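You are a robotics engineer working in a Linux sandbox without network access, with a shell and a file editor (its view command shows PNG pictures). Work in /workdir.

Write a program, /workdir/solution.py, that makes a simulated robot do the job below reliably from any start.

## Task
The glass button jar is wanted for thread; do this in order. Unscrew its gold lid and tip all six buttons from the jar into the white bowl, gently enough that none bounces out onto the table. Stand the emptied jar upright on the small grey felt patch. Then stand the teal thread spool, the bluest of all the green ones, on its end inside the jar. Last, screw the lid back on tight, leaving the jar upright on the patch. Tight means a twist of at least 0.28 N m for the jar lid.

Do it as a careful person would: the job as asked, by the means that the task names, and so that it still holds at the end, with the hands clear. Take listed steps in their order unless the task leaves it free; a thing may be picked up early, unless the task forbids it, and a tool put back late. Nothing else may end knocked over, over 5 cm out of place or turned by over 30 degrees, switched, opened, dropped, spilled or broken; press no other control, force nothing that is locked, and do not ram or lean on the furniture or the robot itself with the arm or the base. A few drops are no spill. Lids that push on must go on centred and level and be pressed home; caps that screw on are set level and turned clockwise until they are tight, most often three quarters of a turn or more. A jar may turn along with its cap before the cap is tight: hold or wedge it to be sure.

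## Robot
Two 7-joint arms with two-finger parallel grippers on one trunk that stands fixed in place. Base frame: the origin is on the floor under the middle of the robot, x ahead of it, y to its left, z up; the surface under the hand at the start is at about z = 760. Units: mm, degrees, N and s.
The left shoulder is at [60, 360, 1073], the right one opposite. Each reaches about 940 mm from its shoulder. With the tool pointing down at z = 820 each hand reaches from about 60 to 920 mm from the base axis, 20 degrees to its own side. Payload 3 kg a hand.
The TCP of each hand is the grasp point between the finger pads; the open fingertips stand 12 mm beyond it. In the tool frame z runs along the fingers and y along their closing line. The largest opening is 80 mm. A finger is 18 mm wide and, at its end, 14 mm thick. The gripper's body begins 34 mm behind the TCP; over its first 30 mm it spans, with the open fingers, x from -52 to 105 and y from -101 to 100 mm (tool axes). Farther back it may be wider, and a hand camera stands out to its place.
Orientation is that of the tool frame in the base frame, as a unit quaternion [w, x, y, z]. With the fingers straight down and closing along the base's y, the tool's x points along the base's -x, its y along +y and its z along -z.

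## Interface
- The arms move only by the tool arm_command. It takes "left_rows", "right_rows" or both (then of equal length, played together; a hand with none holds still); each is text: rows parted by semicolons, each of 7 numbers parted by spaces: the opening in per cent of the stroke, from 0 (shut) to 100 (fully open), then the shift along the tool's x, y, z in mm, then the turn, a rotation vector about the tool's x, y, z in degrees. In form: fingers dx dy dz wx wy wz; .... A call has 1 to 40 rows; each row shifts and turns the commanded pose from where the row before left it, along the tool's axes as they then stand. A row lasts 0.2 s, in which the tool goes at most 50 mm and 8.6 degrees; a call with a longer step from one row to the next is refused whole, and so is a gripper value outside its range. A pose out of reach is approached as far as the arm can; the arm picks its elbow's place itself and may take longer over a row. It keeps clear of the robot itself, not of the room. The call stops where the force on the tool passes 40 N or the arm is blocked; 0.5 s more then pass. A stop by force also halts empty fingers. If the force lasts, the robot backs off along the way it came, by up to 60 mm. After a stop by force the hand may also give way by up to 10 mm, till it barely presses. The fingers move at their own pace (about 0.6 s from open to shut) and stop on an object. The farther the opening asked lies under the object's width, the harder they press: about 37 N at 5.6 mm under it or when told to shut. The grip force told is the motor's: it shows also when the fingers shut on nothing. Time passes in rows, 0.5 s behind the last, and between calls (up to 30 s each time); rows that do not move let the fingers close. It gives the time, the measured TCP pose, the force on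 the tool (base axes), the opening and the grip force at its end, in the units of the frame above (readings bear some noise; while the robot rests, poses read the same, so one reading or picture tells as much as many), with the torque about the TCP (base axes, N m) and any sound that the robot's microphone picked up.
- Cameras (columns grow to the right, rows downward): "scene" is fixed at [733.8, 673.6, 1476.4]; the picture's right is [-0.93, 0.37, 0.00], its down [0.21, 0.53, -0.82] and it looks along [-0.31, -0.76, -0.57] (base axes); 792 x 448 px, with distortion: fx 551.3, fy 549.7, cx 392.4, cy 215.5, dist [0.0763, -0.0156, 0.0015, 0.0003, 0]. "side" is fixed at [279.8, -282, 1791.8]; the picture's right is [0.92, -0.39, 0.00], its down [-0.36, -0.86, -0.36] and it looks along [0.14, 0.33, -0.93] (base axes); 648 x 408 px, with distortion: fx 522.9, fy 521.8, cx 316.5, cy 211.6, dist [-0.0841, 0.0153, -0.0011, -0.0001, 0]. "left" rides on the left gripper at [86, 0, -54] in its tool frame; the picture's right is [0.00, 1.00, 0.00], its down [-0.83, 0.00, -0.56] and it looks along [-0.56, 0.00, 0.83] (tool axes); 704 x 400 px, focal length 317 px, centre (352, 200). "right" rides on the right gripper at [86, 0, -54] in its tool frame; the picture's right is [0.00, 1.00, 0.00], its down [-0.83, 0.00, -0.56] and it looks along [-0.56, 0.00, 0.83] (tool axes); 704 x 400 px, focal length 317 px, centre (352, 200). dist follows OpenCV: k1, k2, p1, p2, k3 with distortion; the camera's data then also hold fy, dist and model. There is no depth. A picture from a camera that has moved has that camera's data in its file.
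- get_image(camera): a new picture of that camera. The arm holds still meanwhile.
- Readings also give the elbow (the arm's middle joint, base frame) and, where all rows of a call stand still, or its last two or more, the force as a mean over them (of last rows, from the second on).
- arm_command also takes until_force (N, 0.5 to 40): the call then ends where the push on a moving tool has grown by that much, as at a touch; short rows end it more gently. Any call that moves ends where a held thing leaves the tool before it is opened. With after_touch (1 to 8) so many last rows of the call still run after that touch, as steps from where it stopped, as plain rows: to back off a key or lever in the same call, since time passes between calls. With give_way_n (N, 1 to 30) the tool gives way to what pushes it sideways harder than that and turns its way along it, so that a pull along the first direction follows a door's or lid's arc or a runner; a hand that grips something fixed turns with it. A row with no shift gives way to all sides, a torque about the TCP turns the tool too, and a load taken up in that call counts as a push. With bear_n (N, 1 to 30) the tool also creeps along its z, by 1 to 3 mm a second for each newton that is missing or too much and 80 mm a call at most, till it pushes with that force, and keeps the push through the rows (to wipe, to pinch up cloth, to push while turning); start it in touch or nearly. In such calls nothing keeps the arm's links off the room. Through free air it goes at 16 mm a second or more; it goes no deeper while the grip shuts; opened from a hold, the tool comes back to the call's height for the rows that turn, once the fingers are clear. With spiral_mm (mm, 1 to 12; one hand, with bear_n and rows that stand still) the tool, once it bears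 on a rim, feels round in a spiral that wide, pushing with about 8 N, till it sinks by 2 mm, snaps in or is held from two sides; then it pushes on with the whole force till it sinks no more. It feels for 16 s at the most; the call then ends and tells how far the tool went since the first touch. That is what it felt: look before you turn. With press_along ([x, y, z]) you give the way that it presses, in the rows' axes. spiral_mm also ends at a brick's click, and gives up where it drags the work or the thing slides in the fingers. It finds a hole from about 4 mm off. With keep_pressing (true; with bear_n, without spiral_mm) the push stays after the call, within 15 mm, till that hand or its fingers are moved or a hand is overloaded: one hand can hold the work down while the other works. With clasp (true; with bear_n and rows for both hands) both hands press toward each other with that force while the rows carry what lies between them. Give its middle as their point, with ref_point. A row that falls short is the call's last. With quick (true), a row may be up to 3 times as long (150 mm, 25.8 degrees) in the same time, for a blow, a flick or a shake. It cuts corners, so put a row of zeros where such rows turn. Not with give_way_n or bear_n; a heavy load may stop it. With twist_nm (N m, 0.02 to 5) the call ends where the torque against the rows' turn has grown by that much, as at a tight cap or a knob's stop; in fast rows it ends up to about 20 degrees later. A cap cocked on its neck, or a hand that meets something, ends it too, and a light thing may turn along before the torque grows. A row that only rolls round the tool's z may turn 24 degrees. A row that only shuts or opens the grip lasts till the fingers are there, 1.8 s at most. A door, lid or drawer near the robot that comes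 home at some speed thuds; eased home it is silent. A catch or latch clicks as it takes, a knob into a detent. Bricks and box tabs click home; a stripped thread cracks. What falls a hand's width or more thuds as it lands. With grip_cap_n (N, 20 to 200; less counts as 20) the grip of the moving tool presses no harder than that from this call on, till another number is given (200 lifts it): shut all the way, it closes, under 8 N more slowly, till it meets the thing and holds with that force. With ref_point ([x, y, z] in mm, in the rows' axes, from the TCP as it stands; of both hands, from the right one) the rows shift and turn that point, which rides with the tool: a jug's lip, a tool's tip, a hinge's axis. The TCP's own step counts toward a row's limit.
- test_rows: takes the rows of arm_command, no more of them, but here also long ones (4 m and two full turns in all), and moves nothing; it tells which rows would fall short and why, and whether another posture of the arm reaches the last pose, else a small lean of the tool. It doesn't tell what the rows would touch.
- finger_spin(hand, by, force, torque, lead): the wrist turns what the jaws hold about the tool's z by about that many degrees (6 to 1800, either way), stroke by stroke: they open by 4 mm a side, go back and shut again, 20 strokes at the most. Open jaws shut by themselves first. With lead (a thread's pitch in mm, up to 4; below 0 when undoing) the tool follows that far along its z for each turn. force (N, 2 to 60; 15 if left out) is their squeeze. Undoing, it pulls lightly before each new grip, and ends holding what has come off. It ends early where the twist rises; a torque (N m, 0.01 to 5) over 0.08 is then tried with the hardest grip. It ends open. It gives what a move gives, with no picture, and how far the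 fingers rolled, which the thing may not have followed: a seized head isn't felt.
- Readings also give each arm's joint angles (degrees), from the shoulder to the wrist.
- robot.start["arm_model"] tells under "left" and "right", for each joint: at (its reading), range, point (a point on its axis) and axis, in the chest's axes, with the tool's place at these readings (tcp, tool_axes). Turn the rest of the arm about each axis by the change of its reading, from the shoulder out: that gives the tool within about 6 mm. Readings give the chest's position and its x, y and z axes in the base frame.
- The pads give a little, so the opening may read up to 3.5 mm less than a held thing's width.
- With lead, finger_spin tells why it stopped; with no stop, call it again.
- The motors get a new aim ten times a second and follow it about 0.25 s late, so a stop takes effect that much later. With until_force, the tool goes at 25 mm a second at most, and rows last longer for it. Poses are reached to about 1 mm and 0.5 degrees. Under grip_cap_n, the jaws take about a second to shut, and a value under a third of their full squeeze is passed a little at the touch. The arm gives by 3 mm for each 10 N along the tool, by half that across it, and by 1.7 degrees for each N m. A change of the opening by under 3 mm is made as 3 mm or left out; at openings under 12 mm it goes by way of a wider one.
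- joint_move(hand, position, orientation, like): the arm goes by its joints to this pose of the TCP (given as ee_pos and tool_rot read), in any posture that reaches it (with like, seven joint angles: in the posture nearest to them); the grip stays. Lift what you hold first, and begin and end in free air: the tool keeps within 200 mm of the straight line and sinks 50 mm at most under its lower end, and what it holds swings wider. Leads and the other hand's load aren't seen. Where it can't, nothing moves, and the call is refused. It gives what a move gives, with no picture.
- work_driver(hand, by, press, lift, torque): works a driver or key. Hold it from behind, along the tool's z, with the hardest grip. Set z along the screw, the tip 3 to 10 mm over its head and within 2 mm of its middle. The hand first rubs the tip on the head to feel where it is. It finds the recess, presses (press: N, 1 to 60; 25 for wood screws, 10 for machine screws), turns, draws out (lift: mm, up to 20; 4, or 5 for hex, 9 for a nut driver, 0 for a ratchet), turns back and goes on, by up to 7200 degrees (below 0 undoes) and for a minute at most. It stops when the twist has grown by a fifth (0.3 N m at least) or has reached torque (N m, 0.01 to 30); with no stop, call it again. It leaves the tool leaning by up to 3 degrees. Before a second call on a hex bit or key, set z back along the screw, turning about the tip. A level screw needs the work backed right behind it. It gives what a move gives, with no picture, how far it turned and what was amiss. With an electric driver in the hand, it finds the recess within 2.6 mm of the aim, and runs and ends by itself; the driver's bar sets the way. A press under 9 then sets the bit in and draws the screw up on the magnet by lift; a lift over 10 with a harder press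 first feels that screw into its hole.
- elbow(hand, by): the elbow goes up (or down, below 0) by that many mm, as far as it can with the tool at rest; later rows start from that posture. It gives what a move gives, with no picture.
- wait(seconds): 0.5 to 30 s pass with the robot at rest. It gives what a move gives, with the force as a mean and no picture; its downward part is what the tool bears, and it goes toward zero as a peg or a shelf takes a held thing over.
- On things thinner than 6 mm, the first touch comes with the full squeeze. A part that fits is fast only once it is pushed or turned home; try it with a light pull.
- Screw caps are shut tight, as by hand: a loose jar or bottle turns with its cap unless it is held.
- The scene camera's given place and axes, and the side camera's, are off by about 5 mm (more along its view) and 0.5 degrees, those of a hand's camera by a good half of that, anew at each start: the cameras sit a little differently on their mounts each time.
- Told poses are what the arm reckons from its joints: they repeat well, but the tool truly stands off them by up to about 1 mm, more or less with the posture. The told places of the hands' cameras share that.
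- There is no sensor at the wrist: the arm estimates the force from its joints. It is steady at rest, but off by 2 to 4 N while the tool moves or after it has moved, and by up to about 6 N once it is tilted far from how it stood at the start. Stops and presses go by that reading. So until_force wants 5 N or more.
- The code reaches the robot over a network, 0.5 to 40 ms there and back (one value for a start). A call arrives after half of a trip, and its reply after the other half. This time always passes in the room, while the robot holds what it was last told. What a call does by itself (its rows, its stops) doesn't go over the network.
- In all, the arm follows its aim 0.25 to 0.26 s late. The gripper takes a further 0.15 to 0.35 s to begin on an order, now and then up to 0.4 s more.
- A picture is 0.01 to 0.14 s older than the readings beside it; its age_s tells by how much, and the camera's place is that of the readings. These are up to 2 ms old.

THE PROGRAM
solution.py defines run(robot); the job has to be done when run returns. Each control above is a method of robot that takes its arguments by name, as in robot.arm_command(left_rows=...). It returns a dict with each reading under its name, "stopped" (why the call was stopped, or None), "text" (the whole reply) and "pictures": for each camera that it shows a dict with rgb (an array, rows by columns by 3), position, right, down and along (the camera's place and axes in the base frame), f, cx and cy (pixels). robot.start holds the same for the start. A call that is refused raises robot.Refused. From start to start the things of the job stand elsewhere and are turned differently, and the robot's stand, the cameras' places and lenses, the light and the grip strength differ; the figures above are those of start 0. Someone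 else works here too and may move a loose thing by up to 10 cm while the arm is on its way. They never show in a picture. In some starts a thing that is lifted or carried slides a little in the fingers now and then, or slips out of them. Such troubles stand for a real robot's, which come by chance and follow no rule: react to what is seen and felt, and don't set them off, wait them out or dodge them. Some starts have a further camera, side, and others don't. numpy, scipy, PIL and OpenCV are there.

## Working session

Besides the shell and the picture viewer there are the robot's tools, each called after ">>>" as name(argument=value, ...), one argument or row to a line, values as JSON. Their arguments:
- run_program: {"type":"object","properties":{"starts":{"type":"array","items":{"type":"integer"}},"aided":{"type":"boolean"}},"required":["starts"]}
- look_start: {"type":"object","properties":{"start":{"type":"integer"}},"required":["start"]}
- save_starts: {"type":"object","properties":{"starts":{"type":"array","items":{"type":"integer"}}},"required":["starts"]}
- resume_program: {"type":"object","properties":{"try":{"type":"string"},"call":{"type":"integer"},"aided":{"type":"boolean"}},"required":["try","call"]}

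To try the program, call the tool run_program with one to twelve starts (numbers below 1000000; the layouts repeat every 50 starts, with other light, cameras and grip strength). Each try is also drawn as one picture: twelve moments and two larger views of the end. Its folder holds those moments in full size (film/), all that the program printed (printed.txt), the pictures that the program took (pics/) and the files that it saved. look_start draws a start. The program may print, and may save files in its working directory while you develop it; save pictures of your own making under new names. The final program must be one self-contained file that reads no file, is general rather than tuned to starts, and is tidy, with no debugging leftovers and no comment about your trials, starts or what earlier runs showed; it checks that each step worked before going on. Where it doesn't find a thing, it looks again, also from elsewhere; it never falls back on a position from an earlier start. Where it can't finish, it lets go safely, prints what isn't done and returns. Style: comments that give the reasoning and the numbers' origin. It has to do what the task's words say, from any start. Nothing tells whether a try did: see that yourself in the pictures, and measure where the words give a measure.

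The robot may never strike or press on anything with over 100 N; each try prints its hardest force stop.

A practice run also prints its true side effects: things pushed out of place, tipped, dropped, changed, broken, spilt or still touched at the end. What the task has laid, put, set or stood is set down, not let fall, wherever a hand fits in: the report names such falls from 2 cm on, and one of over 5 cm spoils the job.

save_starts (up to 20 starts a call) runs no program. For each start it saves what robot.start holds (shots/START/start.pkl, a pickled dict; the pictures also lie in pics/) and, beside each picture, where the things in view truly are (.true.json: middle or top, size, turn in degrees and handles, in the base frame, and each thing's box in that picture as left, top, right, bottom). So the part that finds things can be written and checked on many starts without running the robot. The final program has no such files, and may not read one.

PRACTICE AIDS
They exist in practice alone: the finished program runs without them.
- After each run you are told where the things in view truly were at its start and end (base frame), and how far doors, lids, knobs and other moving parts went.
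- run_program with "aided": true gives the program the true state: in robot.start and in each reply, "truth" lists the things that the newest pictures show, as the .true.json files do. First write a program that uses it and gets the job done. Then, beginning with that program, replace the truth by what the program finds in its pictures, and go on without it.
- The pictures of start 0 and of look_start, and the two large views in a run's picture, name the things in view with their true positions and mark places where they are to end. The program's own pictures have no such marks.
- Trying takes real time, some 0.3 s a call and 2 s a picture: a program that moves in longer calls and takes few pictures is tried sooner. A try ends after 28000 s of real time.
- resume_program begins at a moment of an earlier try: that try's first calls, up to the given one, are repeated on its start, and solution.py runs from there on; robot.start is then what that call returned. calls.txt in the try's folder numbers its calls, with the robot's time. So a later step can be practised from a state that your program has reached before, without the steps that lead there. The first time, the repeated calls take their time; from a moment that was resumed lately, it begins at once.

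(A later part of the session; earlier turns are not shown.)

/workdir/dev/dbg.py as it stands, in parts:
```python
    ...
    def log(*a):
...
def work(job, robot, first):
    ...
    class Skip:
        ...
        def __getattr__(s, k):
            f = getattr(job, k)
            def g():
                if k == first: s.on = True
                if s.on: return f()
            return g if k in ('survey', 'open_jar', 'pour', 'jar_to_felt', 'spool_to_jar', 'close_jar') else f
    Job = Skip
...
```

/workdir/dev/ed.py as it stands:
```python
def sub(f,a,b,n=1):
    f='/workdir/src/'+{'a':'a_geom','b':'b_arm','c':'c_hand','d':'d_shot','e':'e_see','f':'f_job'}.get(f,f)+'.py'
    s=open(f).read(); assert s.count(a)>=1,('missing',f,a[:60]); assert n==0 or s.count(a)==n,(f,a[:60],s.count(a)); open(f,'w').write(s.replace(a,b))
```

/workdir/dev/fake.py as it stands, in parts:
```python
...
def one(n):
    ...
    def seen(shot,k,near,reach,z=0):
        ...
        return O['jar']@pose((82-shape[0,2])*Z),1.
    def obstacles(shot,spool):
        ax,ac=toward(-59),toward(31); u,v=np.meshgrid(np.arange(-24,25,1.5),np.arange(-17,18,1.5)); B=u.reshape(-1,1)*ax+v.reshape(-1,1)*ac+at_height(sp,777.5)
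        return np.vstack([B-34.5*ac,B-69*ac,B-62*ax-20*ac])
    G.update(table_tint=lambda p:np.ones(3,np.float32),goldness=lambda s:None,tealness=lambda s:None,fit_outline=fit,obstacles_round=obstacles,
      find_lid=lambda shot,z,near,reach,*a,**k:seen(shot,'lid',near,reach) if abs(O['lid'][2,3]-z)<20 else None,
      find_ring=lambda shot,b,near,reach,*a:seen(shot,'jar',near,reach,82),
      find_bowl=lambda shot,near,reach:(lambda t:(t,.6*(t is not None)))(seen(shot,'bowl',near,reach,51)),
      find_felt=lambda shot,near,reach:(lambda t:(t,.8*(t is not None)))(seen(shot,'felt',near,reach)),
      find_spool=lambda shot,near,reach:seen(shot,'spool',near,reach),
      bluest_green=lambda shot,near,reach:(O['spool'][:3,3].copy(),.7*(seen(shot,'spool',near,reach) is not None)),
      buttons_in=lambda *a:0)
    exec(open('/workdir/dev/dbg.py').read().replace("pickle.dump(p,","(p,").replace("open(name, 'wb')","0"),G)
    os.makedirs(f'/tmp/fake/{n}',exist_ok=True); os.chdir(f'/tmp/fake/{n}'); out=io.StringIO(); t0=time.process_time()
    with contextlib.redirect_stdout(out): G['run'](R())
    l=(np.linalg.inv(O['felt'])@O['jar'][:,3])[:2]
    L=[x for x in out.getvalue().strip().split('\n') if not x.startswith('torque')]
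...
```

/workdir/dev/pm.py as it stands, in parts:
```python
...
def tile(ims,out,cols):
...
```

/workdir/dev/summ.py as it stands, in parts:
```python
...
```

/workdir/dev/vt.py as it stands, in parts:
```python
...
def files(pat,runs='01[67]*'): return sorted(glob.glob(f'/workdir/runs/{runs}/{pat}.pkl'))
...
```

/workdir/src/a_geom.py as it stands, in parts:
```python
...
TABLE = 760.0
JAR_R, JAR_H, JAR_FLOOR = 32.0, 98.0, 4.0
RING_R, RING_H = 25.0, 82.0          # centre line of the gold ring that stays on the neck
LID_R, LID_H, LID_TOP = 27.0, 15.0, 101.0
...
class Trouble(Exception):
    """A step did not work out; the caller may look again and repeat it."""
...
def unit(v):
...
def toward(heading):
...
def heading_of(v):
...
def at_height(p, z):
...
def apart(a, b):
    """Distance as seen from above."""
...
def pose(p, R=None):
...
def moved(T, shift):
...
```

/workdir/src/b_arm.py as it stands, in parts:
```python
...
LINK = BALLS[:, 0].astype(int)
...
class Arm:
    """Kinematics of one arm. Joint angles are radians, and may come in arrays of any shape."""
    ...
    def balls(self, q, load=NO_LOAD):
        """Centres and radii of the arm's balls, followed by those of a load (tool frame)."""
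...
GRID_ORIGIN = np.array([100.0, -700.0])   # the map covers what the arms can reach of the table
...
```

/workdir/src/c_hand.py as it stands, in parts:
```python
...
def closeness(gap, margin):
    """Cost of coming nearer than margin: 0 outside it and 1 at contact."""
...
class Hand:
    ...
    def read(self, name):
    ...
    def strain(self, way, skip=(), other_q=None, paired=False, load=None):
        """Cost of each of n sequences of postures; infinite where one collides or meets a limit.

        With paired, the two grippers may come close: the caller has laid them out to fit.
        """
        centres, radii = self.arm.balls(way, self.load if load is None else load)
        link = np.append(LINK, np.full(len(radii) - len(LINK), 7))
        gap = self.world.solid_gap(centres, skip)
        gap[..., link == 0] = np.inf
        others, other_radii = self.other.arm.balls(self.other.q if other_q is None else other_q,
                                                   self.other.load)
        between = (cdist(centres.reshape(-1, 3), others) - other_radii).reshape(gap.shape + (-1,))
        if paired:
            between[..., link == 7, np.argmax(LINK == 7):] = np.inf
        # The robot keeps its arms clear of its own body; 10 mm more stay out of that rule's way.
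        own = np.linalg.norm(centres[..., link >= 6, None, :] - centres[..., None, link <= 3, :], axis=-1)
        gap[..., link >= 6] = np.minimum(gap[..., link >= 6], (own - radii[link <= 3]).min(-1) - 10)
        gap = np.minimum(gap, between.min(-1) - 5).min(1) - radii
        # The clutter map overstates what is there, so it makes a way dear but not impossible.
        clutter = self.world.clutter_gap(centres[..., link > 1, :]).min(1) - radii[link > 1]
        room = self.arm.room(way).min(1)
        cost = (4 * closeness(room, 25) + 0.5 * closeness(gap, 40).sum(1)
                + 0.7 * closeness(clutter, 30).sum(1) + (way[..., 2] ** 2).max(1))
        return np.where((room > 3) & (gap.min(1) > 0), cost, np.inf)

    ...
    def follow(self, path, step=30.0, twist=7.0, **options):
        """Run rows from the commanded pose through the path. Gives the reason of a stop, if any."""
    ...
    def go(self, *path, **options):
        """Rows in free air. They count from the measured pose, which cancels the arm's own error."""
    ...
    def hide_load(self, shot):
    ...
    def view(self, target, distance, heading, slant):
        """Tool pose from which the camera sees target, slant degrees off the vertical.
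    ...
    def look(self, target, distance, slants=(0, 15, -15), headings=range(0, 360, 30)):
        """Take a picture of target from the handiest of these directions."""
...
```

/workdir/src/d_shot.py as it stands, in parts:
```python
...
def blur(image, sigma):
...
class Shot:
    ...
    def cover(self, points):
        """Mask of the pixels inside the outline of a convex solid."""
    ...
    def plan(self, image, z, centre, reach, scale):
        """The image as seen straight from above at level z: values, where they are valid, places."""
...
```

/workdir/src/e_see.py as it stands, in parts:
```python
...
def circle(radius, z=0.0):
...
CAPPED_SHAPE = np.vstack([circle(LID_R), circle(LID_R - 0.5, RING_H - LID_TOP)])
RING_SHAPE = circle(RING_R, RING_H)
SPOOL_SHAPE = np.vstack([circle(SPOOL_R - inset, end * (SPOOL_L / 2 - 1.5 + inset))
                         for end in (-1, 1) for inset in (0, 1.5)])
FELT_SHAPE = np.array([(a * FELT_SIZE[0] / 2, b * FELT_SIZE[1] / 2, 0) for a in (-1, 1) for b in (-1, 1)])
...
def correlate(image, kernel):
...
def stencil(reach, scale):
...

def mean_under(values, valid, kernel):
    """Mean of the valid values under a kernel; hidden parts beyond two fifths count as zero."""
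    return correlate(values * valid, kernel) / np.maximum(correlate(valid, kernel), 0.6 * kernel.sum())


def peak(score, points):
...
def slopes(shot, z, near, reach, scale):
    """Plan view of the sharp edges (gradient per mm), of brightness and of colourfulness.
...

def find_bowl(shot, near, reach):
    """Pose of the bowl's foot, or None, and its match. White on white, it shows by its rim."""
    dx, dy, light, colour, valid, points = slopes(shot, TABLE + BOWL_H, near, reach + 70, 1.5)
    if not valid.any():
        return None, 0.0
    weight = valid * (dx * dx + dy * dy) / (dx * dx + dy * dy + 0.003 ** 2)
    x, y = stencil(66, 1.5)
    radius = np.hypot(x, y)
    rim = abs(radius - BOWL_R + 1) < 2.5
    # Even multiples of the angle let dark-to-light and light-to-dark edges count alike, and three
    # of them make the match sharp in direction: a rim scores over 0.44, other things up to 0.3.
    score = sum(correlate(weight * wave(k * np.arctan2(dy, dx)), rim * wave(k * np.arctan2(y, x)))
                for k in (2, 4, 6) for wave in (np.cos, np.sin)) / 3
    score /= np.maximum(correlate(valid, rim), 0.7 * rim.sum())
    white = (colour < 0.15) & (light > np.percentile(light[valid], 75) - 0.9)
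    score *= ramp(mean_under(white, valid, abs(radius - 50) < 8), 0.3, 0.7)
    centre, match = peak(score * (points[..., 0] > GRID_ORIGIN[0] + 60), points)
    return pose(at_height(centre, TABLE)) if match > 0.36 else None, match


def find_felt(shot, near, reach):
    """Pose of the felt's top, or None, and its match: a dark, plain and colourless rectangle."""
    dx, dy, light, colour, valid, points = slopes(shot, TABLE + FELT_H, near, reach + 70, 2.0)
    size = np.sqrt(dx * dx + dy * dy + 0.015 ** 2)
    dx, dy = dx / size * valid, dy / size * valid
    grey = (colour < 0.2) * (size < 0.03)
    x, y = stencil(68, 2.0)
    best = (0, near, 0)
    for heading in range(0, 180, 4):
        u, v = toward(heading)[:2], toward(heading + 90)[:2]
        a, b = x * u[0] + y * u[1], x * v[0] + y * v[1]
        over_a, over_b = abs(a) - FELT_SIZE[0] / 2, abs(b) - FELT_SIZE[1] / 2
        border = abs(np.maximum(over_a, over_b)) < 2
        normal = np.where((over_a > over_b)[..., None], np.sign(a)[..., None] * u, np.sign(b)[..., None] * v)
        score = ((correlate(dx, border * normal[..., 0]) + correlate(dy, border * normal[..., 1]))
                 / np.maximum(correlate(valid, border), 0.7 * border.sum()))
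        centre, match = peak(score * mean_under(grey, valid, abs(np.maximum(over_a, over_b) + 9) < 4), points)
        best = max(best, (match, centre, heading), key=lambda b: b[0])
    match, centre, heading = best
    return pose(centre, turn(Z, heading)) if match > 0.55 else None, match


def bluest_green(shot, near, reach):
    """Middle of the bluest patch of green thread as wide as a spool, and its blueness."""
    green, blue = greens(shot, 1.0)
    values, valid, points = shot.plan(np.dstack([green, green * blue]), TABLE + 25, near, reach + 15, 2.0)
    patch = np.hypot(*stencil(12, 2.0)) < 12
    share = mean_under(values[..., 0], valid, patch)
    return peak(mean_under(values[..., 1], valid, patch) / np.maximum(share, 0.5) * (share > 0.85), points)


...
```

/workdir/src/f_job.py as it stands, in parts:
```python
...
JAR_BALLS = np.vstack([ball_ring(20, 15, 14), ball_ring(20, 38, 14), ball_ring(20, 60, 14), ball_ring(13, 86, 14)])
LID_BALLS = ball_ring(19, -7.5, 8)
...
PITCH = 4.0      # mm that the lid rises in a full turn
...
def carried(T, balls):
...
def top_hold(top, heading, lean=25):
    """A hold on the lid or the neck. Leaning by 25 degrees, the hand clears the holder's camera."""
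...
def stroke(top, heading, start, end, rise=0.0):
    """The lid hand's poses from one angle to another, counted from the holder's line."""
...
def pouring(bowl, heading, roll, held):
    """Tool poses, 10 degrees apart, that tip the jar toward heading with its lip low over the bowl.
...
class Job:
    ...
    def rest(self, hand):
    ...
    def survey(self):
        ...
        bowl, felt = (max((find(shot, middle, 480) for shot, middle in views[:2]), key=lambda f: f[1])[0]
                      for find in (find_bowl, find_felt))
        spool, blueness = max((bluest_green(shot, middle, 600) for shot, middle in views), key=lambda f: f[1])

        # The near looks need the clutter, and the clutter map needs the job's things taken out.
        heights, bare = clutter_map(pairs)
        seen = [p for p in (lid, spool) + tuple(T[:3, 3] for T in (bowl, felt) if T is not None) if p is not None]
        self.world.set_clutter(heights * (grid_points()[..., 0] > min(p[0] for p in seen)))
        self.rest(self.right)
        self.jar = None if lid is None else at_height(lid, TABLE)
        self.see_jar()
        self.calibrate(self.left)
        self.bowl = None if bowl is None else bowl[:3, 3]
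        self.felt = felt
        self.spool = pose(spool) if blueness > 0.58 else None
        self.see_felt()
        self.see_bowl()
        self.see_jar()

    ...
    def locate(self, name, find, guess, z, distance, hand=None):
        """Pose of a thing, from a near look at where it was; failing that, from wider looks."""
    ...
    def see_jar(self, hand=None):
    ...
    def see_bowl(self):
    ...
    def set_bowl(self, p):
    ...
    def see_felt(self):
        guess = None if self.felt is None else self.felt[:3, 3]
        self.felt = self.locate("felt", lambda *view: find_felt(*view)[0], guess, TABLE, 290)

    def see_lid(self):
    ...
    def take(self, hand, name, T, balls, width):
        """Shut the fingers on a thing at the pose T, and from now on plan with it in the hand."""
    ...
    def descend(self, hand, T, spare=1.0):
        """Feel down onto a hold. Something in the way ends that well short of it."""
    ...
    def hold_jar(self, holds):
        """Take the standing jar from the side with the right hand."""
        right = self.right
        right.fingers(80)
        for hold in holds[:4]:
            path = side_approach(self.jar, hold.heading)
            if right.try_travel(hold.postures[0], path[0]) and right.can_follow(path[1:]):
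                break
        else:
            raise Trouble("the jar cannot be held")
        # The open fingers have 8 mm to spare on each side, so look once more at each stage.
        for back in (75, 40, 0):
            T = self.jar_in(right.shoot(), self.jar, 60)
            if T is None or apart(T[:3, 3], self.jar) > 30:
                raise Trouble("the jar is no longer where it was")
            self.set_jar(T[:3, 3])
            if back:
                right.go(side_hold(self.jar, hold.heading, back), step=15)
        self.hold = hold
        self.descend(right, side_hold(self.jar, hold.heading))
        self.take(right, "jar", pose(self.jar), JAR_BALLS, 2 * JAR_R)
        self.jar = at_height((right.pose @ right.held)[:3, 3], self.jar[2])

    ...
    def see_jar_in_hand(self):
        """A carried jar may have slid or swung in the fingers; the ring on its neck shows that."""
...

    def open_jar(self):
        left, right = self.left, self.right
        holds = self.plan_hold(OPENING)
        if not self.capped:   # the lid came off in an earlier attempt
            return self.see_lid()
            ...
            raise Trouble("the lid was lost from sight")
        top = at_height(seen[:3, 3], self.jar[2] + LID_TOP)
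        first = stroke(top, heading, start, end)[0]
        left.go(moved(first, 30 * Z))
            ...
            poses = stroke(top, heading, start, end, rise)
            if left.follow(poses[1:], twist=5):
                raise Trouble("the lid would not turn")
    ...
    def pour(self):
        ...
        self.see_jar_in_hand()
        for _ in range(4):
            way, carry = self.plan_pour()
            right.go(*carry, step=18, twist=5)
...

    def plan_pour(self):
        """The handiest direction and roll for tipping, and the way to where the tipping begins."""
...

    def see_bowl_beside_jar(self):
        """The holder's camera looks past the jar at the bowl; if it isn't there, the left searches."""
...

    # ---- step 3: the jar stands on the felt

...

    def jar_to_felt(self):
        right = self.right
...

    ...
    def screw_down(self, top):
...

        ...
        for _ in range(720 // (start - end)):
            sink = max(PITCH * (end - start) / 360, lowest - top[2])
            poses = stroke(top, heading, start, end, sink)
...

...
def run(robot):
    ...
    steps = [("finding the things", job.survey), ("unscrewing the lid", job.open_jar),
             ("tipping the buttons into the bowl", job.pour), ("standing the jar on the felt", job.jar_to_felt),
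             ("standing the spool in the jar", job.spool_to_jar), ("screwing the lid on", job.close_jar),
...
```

View /tmp/o.png

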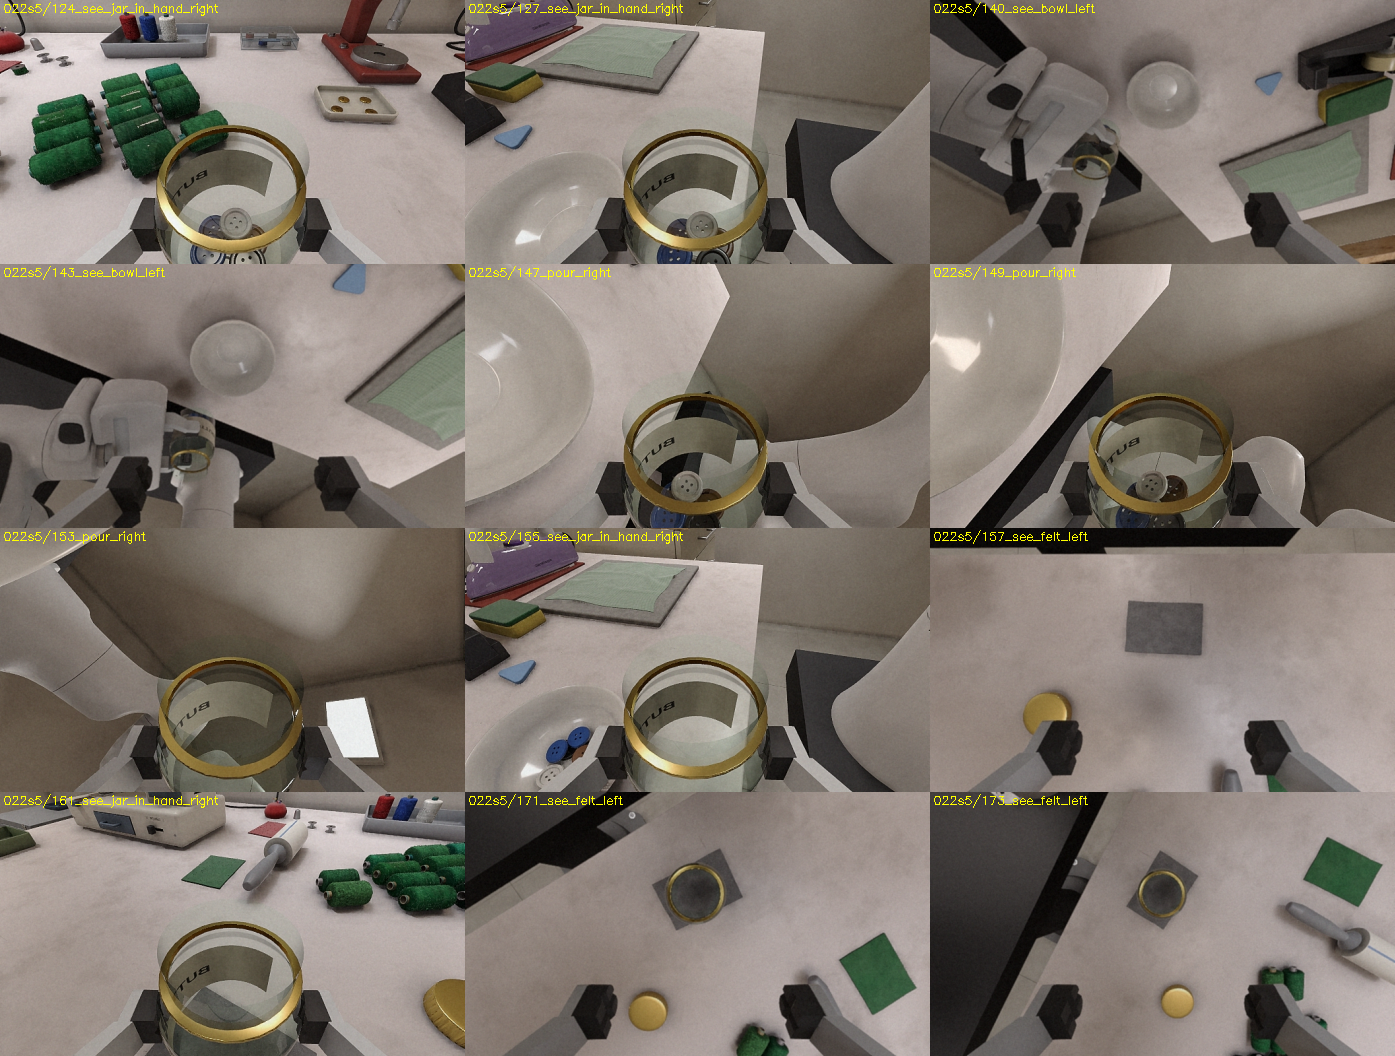

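```bash
cd /workdir && python3 - <<'E'
exec(open('dev/ed.py').read())
sub('e','''def mean_under(values, valid, kernel):
    """Mean of the valid values under a kernel; hidden parts beyond two fifths count as zero."""
    return correlate(values * valid, kernel) / np.maximum(correlate(valid, kernel), 0.6 * kernel.sum())
''','''def mean_under(values, valid, kernel, least=0.6):
    """Mean of the valid values under a kernel; where less than least of it is seen, it fades."""
    return correlate(values * valid, kernel) / np.maximum(correlate(valid, kernel), least * kernel.sum())
''')
sub('e','''def find_bowl(shot, near, reach):
    """Pose of the bowl's foot, or None, and its match. White on white, it shows by its rim."""
''','''def find_bowl(shot, near, reach, least=0.7):
    """Pose of the bowl's foot, or None, and its match.

    White on white, it shows by its rim, of which the share least has to be in view.
    """
''')
sub('e','''0.7 * rim.sum())''','''least * rim.sum())''')
sub('e','''abs(radius - 50) < 8), 0.3, 0.7)''','''abs(radius - 50) < 8, 0.8 * least), 0.3, 0.7)''')
sub('e','''    centre, match = peak(score * (points[..., 0] > GRID_ORIGIN[0] + 60), points)''','''    centre, match = peak(score * (points[..., 0] > GRID_ORIGIN[0] + 60) * (apart(points, near) < reach + 10), points)''')
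E
cat > /tmp/v.py <<'E'
exec(open('/workdir/dev/vt.py').read())
exec(open('/workdir/src/f_job.py').read())
def hl(s):
    load=carried(s.p['held'],JAR_BALLS); T=s.p['tcp']
    corners = np.vstack([load[:, :3] + load[:, 3:] * d for d in (X, Y, Z, -X, -Y, -Z)])
    s.shown[s.cover(corners @ T[:3, :3].T + T[:3, 3])] = 0
ims=[]
for f in files('12[7]*','022*')+files('14[79]*','022*'):
    s=load(f); hl(s); c=np.array([385,-235,760.])
    for least in (.5,.3,.2):
        T,m=find_bowl(s,c,110,least); print(s.name,least,None if T is None else T[:3,3]-c,'%.2f'%m,'%.2f'%find_bowl(s,c,10,least)[1],['%.2f'%find_bowl(s,c+45*toward(a),15,least)[1] for a in range(0,360,60)])
    dx,dy,light,col,valid,P=slopes(s,811,c,100,1.5)
    ims+=[cv2.resize((a*valid).clip(0,255).astype(np.uint8),None,fx=2.5,fy=2.5) for a in (np.exp(light)*1.5,np.hypot(dx,dy)*2e4)]
tile(ims,'/tmp/o.png',4)
J=pickle.load(open('/workdir/runs/022_start5/jms.pk','rb')); st=pickle.load(open('/workdir/shots/5/start.pkl','rb')); A={s:Arm(st,s) for s in('left','right')}
for (h,q0,q1,qo),ref in J:
    a,ra=A[h].balls(q1); b,rb=A['left' if h=='right' else 'right'].balls(qo); G=cdist(a,b)-ra[:,None]-rb
    if G.min()<130: print(h[0],int(ref),{(i,j):int(G[np.ix_(LINK==i,LINK==j)].min()) for i in range(8) for j in range(8) if G[np.ix_(LINK==i,LINK==j)].min()<max(G.min()+25,80)})
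E
python3 /tmp/v.py
```

```text
022s5/127_see_jar_in_hand_right 0.5 None 0.27 0.26 ['0.04', '0.07', '0.05', '0.06', '0.04', '0.08']
022s5/127_see_jar_in_hand_right 0.3 None 0.33 0.33 ['0.04', '0.10', '0.08', '0.08', '0.04', '0.08']
022s5/127_see_jar_in_hand_right 0.2 None 0.33 0.33 ['0.04', '0.10', '0.09', '0.08', '0.04', '0.08']
022s5/147_pour_right 0.5 [-3.  3.  0.] 0.45 0.47 ['0.03', '0.10', '0.08', '0.11', '0.08', '0.05']
022s5/147_pour_right 0.3 [0.  1.5 0. ] 0.53 0.55 ['0.06', '0.14', '0.12', '0.15', '0.08', '0.07']
022s5/147_pour_right 0.2 [0.  1.5 0. ] 0.53 0.55 ['0.07', '0.14', '0.12', '0.15', '0.08', '0.07']
022s5/149_pour_right 0.5 [1.5 1.5 0. ] 0.43 0.41 ['0.06', '0.03', '0.19', '0.10', '0.16', '0.07']
022s5/149_pour_right 0.3 [1.5 1.5 0. ] 0.59 0.56 ['0.10', '0.11', '0.27', '0.12', '0.18', '0.10']
022s5/149_pour_right 0.2 [1.5 1.5 0. ] 0.59 0.56 ['0.11', '0.17', '0.27', '0.12', '0.18', '0.10']
l 0 {(6, 5): 70, (6, 7): 91}
l 0 {(7, 7): 34}
l 0 {(7, 7): 65}
l 0 {(7, 7): 12}
l 1 {(5, 4): 51, (5, 5): 44, (6, 4): 66}
l 1 {(5, 4): 47, (5, 5): 41, (6, 4): 53, (6, 5): 74}
l 1 {(6, 4): 87, (6, 5): 69}
l 1 {(6, 4): 68, (6, 5): 41, (7, 5): 66, (7, 7): 62}
l 1 {(5, 4): 74, (5, 5): 64, (6, 4): 77}
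l 1 {(5, 4): 50, (5, 5): 44, (6, 4): 39, (6, 5): 57, (7, 7): 77}
l 1 {(5, 4): 66, (5, 5): 67, (6, 4): 44}
l 1 {(5, 4): 66, (5, 5): 67, (6, 4): 54}
l 1 {(5, 4): 82, (5, 5): 79, (6, 4): 62, (7, 5): 76}
l 0 {(6, 4): 92, (6, 5): 85, (7, 5): 95}
l 1 {(6, 4): 87, (6, 5): 70}
l 0 {(5, 4): 119, (5, 5): 102, (6, 4): 109, (6, 5): 102}
l 0 {(6, 5): 87, (6, 7): 103, (7, 2): 102}
l 0 {(7, 2): 91}
l 0 {(6, 5): 88, (6, 7): 104, (7, 2): 102}
l 0 {(6, 5): 87, (6, 7): 104, (7, 2): 102}
```

View /tmp/o.png

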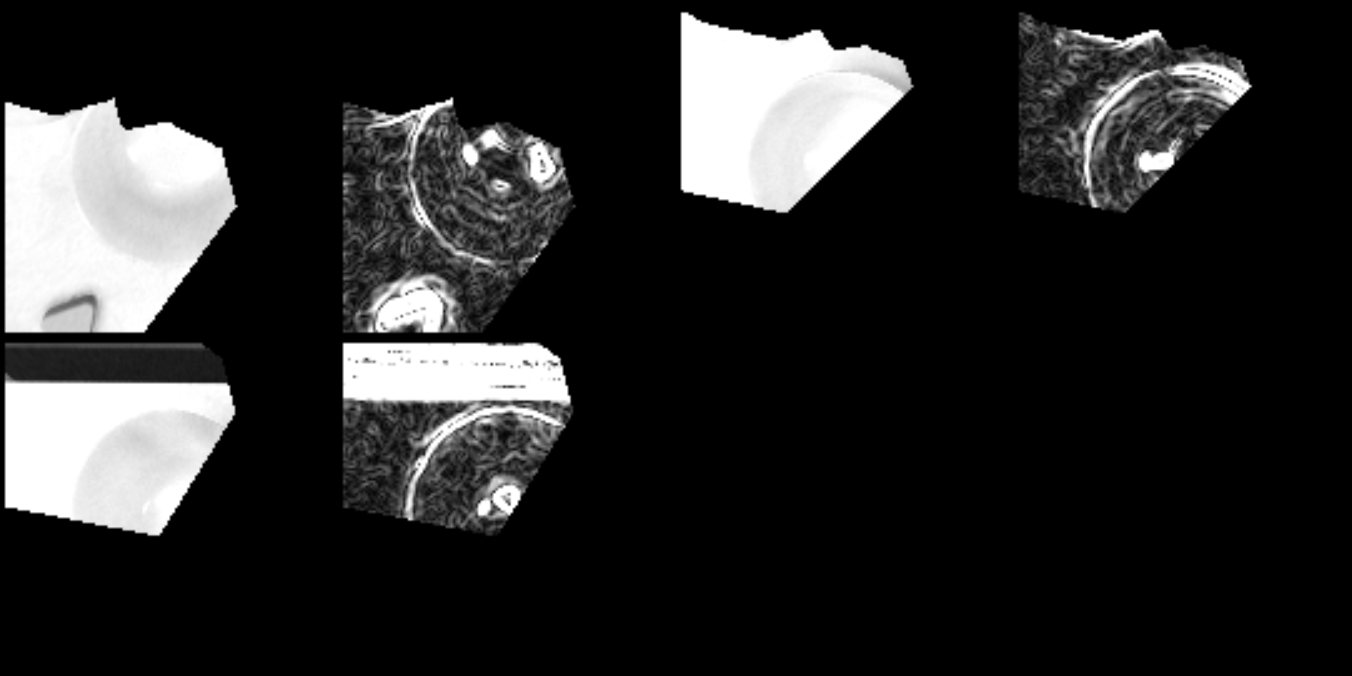

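```bash
cd /workdir && python3 - <<'E'
exec(open('dev/ed.py').read())
sub('c','''        # The robot keeps its arms clear of its own body;''','''        # joint_move refuses to bring the two forearms nearer than about 70 mm.
        forearms = between[..., (link > 2) & (link < 7), :][..., np.flatnonzero((LINK > 2) & (LINK < 7))].min((1, 2, 3))
        # The robot keeps its arms clear of its own body;''')
sub('c','''        cost = (4 * closeness(room, 25) + 0.5''','''        cost = (4 * closeness(room, 25) + 12 * closeness(forearms - 60, 45) + 0.5''')
sub('e','''    return pose(at_height(centre, TABLE)) if match > 0.36 else None, match''','''    # With so little room to stray in, a close search can trust a weaker match.
    return pose(at_height(centre, TABLE)) if match > (0.36 if reach > 30 else 0.25) else None, match''')
sub('e','''< 4), points)
        best = max''','''< 4, 0.4), points)
        best = max''')
sub('e','''0.7 * border.sum()))''','''0.6 * border.sum()))''')
sub('e','''def bluest_green(''','''def buttons_in(shot, jar):
    """Whether anything as big as a button shows on the floor of the jar, seen from straight above."""
    values, valid, points = shot.plan(np.log(blur(shot.rgb, 1.5) + 8), jar[2] + JAR_FLOOR + 2, jar, 30, 1.0)
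    floor = valid & (apart(points, jar) < 26)
    odd = floor & (abs(values - np.percentile(values[floor], 40, axis=0)).max(-1) > 0.3)
    return ndimage.binary_opening(ndimage.binary_closing(odd, iterations=2), np.hypot(*stencil(5, 1)) < 5.5).any()


def bluest_green(''')
sub('e','''RING_SHAPE = circle(RING_R, RING_H)
''','''RING_SHAPE = circle(RING_R, RING_H)
JAR_SHAPE = np.vstack([circle(JAR_R + 1), circle(JAR_R + 1, 70), circle(LID_R + 1, LID_TOP + 1)])
''')
sub('f','''        guess = None if self.felt is None else self.felt[:3, 3]
        self.felt = self.locate("felt", lambda *view: find_felt(*view)[0], guess, TABLE, 290)
''','''        def round_the_jar(shot, near, reach):
            if "jar" in self.world.things:
                shot.shown[shot.cover(JAR_SHAPE + self.jar)] = 0
            return find_felt(shot, near, reach)[0]

        self.felt = self.locate("felt", round_the_jar, None if self.felt is None else self.felt[:3, 3], TABLE, 290)
''')
s=open('src/f_job.py').read()
def between(a,b,new):
    global s
    i=s.index(a); j=s.index(b,i); s=s[:i]+new+s[j:]
between('''        for _ in range(4):
            way, carry''','    def plan_pour','''        doubt = True
        for _ in range(4):
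            way, carry = self.plan_pour()
            right.go(*carry, step=18, twist=5)
            if self.tip(way, doubt):
                return
            was = self.bowl
            self.see_bowl()
            self.rest(self.left)
            doubt = apart(self.bowl, was) > 10   # if it is where it was, the holder just can't see it
        raise Trouble("the bowl does not stay in its place")

    def tip(self, way, doubt):
        """Tip the jar out and right it again. Tells whether that was done.

        Up to 100 degrees the buttons stay in, and the holder's camera checks the bowl past the jar.
        """
        right = self.right
        for stage in (0, 6, 10):
            shot = self.see_jar_in_hand()
            right.hide_load(shot)
            bowl, _ = find_bowl(shot, self.bowl, 15, least=0.3)
            if bowl is not None:
                self.set_bowl(bowl[:3, 3])
            poses = pouring(self.bowl, *way, right.held)
            if bowl is None and doubt:
                right.go(*poses[stage::-1], step=20, twist=7)
                return False
            right.go(*poses[stage + 1:{0: 7, 6: 11, 10: 12}[stage]], step=15, twist=5)
        right.go(*poses[12:], step=5, twist=1.5)
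        right.go(poses[-2], poses[-1], poses[-2], poses[-1], twist=5)   # a little rocking frees a jam in the neck
        right.go(*poses[::-1], step=20, twist=7)
        self.see_jar_in_hand()
        return True

''')
between('    def see_bowl_beside_jar','    # ---- step 3','')
between('''        top = at_height(seen[:3, 3], self.jar[2] + LID_TOP)
''','''            if left.follow(poses[1:], twist=5):''','''        top = (at_height(seen[:3, 3], self.jar[2]) + self.jar) / 2 + LID_TOP * Z   # both cameras count alike
        first = stroke(top, heading, start, end)[0]
        left.go(moved(first, 30 * Z))
        self.descend(left, first, 3)
        rise = PITCH * (end - start) / 360
        for turned in range(end - start, 900, end - start):
            top = self.grip_lid(top)
            poses = stroke(top, heading, start, end, rise)
''')
between('''    def open_jar(self):''','''        left, right''','''    def grip_lid(self, top):
        """Shut the left fingers on the lid of the held jar, and give its top's place as they feel it.

        Off centre, the two arms bend toward each other by just as much as they miss.
        """
        hands = (self.left, self.right)
        before = [hand.read("ee_pos") for hand in hands]
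        self.take(self.left, "lid", pose(top), LID_BALLS, 2 * LID_R)
        own, other = (hand.read("ee_pos") - p for hand, p in zip(hands, before))
        closing = unit(at_height(self.left.pose[:3, 1], 0))
        return top + closing * np.clip((own - other) @ closing, -4, 4)

    def open_jar(self):
''')
between('''            sink = max(PITCH''','''            slack =''','''            left.go(top_hold(top, heading + 180 + start), twist=8, step=8)
            top = self.grip_lid(top)
            sink = max(PITCH * (end - start) / 360, lowest - top[2])
            poses = stroke(top, heading, start, end, sink)
''')
between('''    def jar_to_felt(self):''','''        right = self.right''','''    def check_empty(self):
        """Look straight down into the jar on the felt, and tip it again if a button stayed in."""
        for _ in range(3):
            self.jar_to_felt()
            if self.capped or not buttons_in(self.left.look(self.jar + LID_TOP * Z, 150, (0,)), self.jar):
                return
            self.pour()
        raise Trouble("something stays in the jar")

    def jar_to_felt(self):
''')
s=s.replace('("standing the jar on the felt", job.jar_to_felt)','("standing the emptied jar on the felt", job.check_empty)')
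s=s.replace('''        self.rest(self.right)
        self.jar_to_felt()
        if self.spool_in_jar''','''        self.rest(self.right)
        self.see_jar()
        if self.spool_in_jar''')
open('src/f_job.py','w').write(s)
E
sed -i "s/'pour', 'jar_to_felt'/'pour', 'check_empty', 'jar_to_felt'/" dev/dbg.py; sed -i 's/find_bowl=lambda shot,near,reach:(lambda t:(t,.6\*(t is not None)))(seen(shot,.bowl.,near,reach,51))/find_bowl=lambda shot,near,reach,least=0:(lambda t:(t,.6*(t is not None)))(seen(shot,"bowl",near,reach,51) if not least else O["bowl"].copy())/' dev/fake.py
cat > /tmp/v.py <<'E'
exec(open('/workdir/dev/vt.py').read())
for f in files('*see_felt*','022*')[:9]:
    s=load(f); c=np.array([338,270,763.]); jar=np.array([341,266,763.])
    if int(f.split('/')[-1][:3])>160: s.shown[s.cover(JAR_SHAPE+jar)]=0
    T,m=find_felt(s,c,110); print(s.name,None if T is None else T[:3,3]-c,'%.2f'%m)
E
python3 /tmp/v.py; python3 dev/fake.py 5 0;  ./mk d runs/022_start5/state_54_open_jar.st open_jar
```

```text
022s5/035_see_felt_left [ 2. -4.  0.] 0.84
022s5/157_see_felt_left [ 2. -2.  0.] 0.87
022s5/171_see_felt_left None 0.37
022s5/173_see_felt_left None 0.49
022s5/175_see_felt_left None 0.31
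022s5/177_see_felt_left None 0.51
022s5/180_see_felt_left None 0.00
022s5/182_see_felt_left None 0.09
022s5/184_see_felt_left None 0.16
5: t 382 cpu 6 calls 273 felt [-0.  0.] tilt 150 fall 56 turn 10 | Done.
0: t 399 cpu 7 calls 282 felt [-0. -0.] tilt 150 fall 56 turn 10 | Done.
1977 solution.py
```

>>> resume_program(
  try="022_start5",
  call=54,
  aided=true,
)

```text
start 5: the program ran to its end; ended at 67 s after 0 calls; force stops 0; side effects: none; picture: runs/023_start5/film.png
truly, at the start (base frame, mm): button jar middle [519.0, -11.0, 809.0], turned 168.0 degrees; damping bowl middle [385.0, -235.0, 786.0], turned 14.0 degrees; button middle [505.0, -8.0, 766.0], turned 168.0 degrees; button middle [523.0, -24.0, 766.0], turned -152.0 degrees; button middle [528.0, -1.0, 766.0], turned -112.0 degrees; button middle [510.0, -21.0, 769.0], turned -72.0 degrees; button middle [533.0, -14.0, 769.0], turned -32.0 degrees; button middle [515.0, 2.0, 769.0], turned 8.0 degrees; felt patch middle [338.0, 270.0, 761.0], turned 176.0 degrees; thread spool middle [758.0, 89.0, 778.0], turned 31.0 degrees; snap press lever middle [762.0, -260.0, 1070.0], turned to -0.0 degrees (shut 0.0, open 32.0); press ram middle [822.0, -260.0, 922.0], slid to -0.0 (shut 0.0, open 39.0); jar lid middle [519.0, -11.0, 854.0], turned 168.0 degrees; sticky tape roll middle [692.0, -333.0, 805.0], turned -8.0 degrees; snap fastener middle [691.0, -193.0, 766.0], turned -90.0 degrees; snap fastener middle [698.0, -151.0, 766.0], turned -90.0 degrees
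truly, at the end (base frame, mm): button jar middle [519.0, -11.0, 809.0], turned 168.0 degrees; damping bowl middle [385.0, -235.0, 786.0], turned 14.0 degrees; button middle [505.0, -8.0, 766.0], turned 168.0 degrees; button middle [523.0, -24.0, 766.0], turned -152.0 degrees; button middle [528.0, -1.0, 766.0], turned -112.0 degrees; button middle [510.0, -21.0, 769.0], turned -72.0 degrees; button middle [533.0, -14.0, 769.0], turned -32.0 degrees; button middle [515.0, 2.0, 769.0], turned 8.0 degrees; felt patch middle [338.0, 270.0, 761.0], turned 176.0 degrees; thread spool middle [758.0, 89.0, 778.0], turned 31.0 degrees; handwheel middle [705.0, 531.0, 975.0], turned to -0.0 degrees (shut 0.0, open 360.0); lint roller middle [619.0, 346.0, 785.0], turned 1.0 degrees; moss green thread spool middle [568.0, 228.0, 775.0], turned 34.0 degrees; forest green thread spool middle [596.0, 245.0, 775.0], turned 33.0 degrees; stitch length dial middle [644.0, 601.0, 978.0], turned to -20.0 degrees (shut -60.0, open 60.0); bobbin winder shaft middle [695.0, 590.0, 1039.0], turned to 0.0 degrees (shut 0.0, open 360.0)
truly, parts that move: snap press lever turns from 0 (shut) to 32 (open) degrees: -0 at the start, -0 to -0 on the way, -0 at the end; press ram slides from 0 (shut) to 39 (open) mm: -0 at the start, -0 to -0 on the way, -0 at the end; stitch length dial turns from -60 (shut) to 60 (open) degrees: -20 at the start, -20 to -20 on the way, -20 at the end; handwheel turns from 0 (shut) to 360 (open) degrees: -0 at the start, -0 to -0 on the way, -0 at the end; bobbin winder shaft turns from 0 (shut) to 360 (open) degrees: 0 at the start, 0 to 0 on the way, 0 at the end; stitch pattern dial turns from -60 (shut) to 60 (open) degrees: -60 at the start, -60 to -60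 on the way, -60 at the end
Traceback (most recent call last):
  File "solution.py", line 1948, in run
    d, hands, world, start = pickle.load(open(RESUME[0], 'rb'))
                                         ~~~~^^^^^^^^^^^^^^^^^
FileNotFoundError: [Errno 2] No such file or directory: '/workdir/runs/022_start5/state_54_open_jar.st'
```

```bash
cd /workdir && ls runs/022_start5/*.st | xargs -n1 basename | tr '\n' ' '; cat > /tmp/v.py <<'E'
exec(open('/workdir/dev/vt.py').read())
ims=[]
for f in files('17[1357]*see_felt*','022*'):
    s=load(f); c=np.array([338,270,763.]); jar=np.array([341,266,763.])
    s.shown[s.cover(JAR_SHAPE+jar)]=0
    dx,dy,light,col,valid,P=slopes(s,763,c,90,2)
    size = np.sqrt(dx * dx + dy * dy + 0.015 ** 2)
    ims+=[cv2.resize((a*valid).clip(0,255).astype(np.uint8),None,fx=3,fy=3,interpolation=0) for a in (np.exp(light)*1.5,np.hypot(dx,dy)/size*255,(col<.2)*(size<.03)*255)]
tile(ims,'/tmp/o.png',6)
E
python3 /tmp/v.py
```

```text
state_0_survey.st state_119_pour.st state_155_jar_to_felt.st state_195_jar_to_felt.st state_221_jar_to_felt.st state_247_jar_to_felt.st state_53_open_jar.st 
```

View /tmp/o.png

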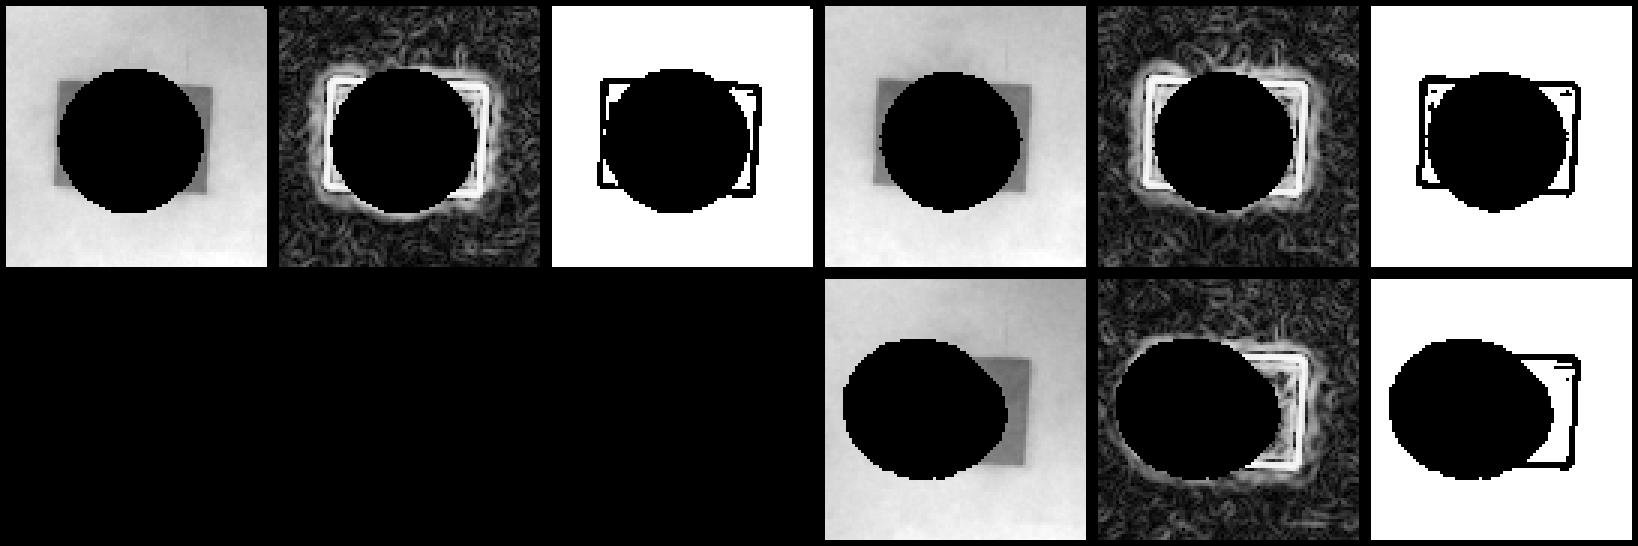

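```bash
cd /workdir && python3 - <<'E'
exec(open('dev/ed.py').read())
sub('e','''def find_felt(shot, near, reach):
    """Pose of the felt's top, or None, and its match: a dark, plain and colourless rectangle."""
''','''def find_felt(shot, near, reach, least=0.7):
    """Pose of the felt's top, or None, and its match.

    It is a dark, plain and colourless rectangle; the share least of its border has to be in view.
    """
''')
sub('e','0.6 * border.sum()))','least * border.sum()))')
sub('e','''        centre, match = peak(score * mean_under(grey, valid, abs(np.maximum(over_a, over_b) + 9) < 4, 0.4), points)
''','''        inside = abs(np.maximum(over_a, over_b) + 9) < 4
        centre, match = peak(score * mean_under(grey, valid, inside, least - 0.25), points)
''')
sub('f','''            if "jar" in self.world.things:
                shot.shown[shot.cover(JAR_SHAPE + self.jar)] = 0
            return find_felt(shot, near, reach)[0]
''','''            if "jar" in self.world.things and apart(self.jar, near) < 100:
                shot.shown[shot.cover(JAR_SHAPE + self.jar)] = 0
                return find_felt(shot, near, reach, least=0.35)[0]
            return find_felt(shot, near, reach)[0]
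''')
E
sed -i 's/find_felt=lambda shot,near,reach:/find_felt=lambda shot,near,reach,least=0:/' dev/fake.py
cat > /tmp/v.py <<'E'
exec(open('/workdir/dev/vt.py').read())
for f in files('17[137]*see_felt*','022*'):
    s=load(f); c=np.array([338,270,763.]); jar=np.array([341,266,763.])
    s.shown[s.cover(JAR_SHAPE+jar)]=0
    T,m=find_felt(s,c,110,.35); print(s.name,None if T is None else (T[:3,3]-c,heading_of(T[:3,0])),'%.2f'%m)
E
python3 /tmp/v.py;  ./mk d runs/022_start5/state_53_open_jar.st open_jar
```

```text
022s5/171_see_felt_left (array([ 0., -2.,  0.]), np.float64(88.0)) 0.85
022s5/173_see_felt_left (array([ 0., -2.,  0.]), np.float64(88.0)) 0.78
022s5/177_see_felt_left (array([ 0., -4.,  0.]), np.float64(88.0)) 0.82
1982 solution.py
```

>>> resume_program(
  try="022_start5",
  call=53,
  aided=true,
)

```text
start 5: the program ran to its end; ended at 397 s after 236 calls; force stops 0; side effects: none; picture: runs/024_start5/film.png
truly, at the start (base frame, mm): button jar middle [519.0, -11.0, 809.0], turned 168.0 degrees; damping bowl middle [385.0, -235.0, 786.0], turned 14.0 degrees; button middle [505.0, -8.0, 766.0], turned 168.0 degrees; button middle [523.0, -24.0, 766.0], turned -152.0 degrees; button middle [528.0, -1.0, 766.0], turned -112.0 degrees; button middle [510.0, -21.0, 769.0], turned -72.0 degrees; button middle [533.0, -14.0, 769.0], turned -32.0 degrees; button middle [515.0, 2.0, 769.0], turned 8.0 degrees; felt patch middle [338.0, 270.0, 761.0], turned 176.0 degrees; thread spool middle [758.0, 89.0, 778.0], turned 31.0 degrees; snap press lever middle [762.0, -260.0, 1070.0], turned to -0.0 degrees (shut 0.0, open 32.0); press ram middle [822.0, -260.0, 922.0], slid to -0.0 (shut 0.0, open 39.0); jar lid middle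 [519.0, -11.0, 854.0], turned 168.0 degrees; sticky tape roll middle [692.0, -333.0, 805.0], turned -8.0 degrees; snap fastener middle [691.0, -193.0, 766.0], turned -90.0 degrees; snap fastener middle [698.0, -151.0, 766.0], turned -90.0 degrees
truly, at the end (base frame, mm): button jar middle [342.0, 265.0, 812.0], turned -164.0 degrees; damping bowl middle [385.0, -235.0, 786.0], turned 14.0 degrees; button middle [399.0, -226.0, 769.0], turned 89.0 degrees; button middle [366.0, -239.0, 772.0], turned -8.0 degrees; button middle [390.0, -230.0, 772.0], turned -164.0 degrees; button middle [369.0, -227.0, 769.0], turned -94.0 degrees; button middle [398.0, -248.0, 769.0], turned -99.0 degrees; button middle [385.0, -253.0, 772.0], turned -117.0 degrees; felt patch middle [338.0, 270.0, 761.0], turned 176.0 degrees; thread spool middle [341.0, 265.0, 795.0], turned 149.0 degrees; stitch length dial middle [644.0, 601.0, 978.0], turned to -20.0 degrees (shut -60.0, open 60.0); bobbin winder shaft middle [695.0, 590.0, 1039.0], turned to 0.0 degrees (shut 0.0, open 360.0); bobbin winder lever middle [687.0, 642.0, 1043.0], slid to 0.0 (shut 0.0, open 20.0); stitch pattern dial middle [644.0, 601.0, 895.0], turned to -60.0 degrees (shut -60.0, open 60.0); handwheel middle [705.0, 531.0, 975.0], turned to -0.0 degrees (shut 0.0, open 360.0)
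truly, parts that move: snap press lever turns from 0 (shut) to 32 (open) degrees: -0 at the start, -0 to -0 on the way, -0 at the end; press ram slides from 0 (shut) to 39 (open) mm: -0 at the start, -0 to -0 on the way, -0 at the end; stitch length dial turns from -60 (shut) to 60 (open) degrees: -20 at the start, -20 to -20 on the way, -20 at the end; handwheel turns from 0 (shut) to 360 (open) degrees: -0 at the start, -0 to -0 on the way, -0 at the end; bobbin winder shaft turns from 0 (shut) to 360 (open) degrees: 0 at the start, 0 to 0 on the way, 0 at the end; stitch pattern dial turns from -60 (shut) to 60 (open) degrees: -60 at the start, -60 to -60 on the way, -60 at the end; lint roller drum turns from 0 (shut) to 360 (open) degrees: 0 at the start, 0 to 0 on the way, 0 at the end; bobbin winder lever slides from 0 (shut) to 20 (open) mm: 0 at the start, 0 to 0 on the way, 0 at the end
While standing the spool in the jar: the spool is not in the jar
While standing the spool in the jar: the teal spool was not found
While standing the spool in the jar: the teal spool was not found
While standing the spool in the jar: the teal spool was not found
Not done: standing the spool in the jar, screwing the lid on, leaving the jar on the felt
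```

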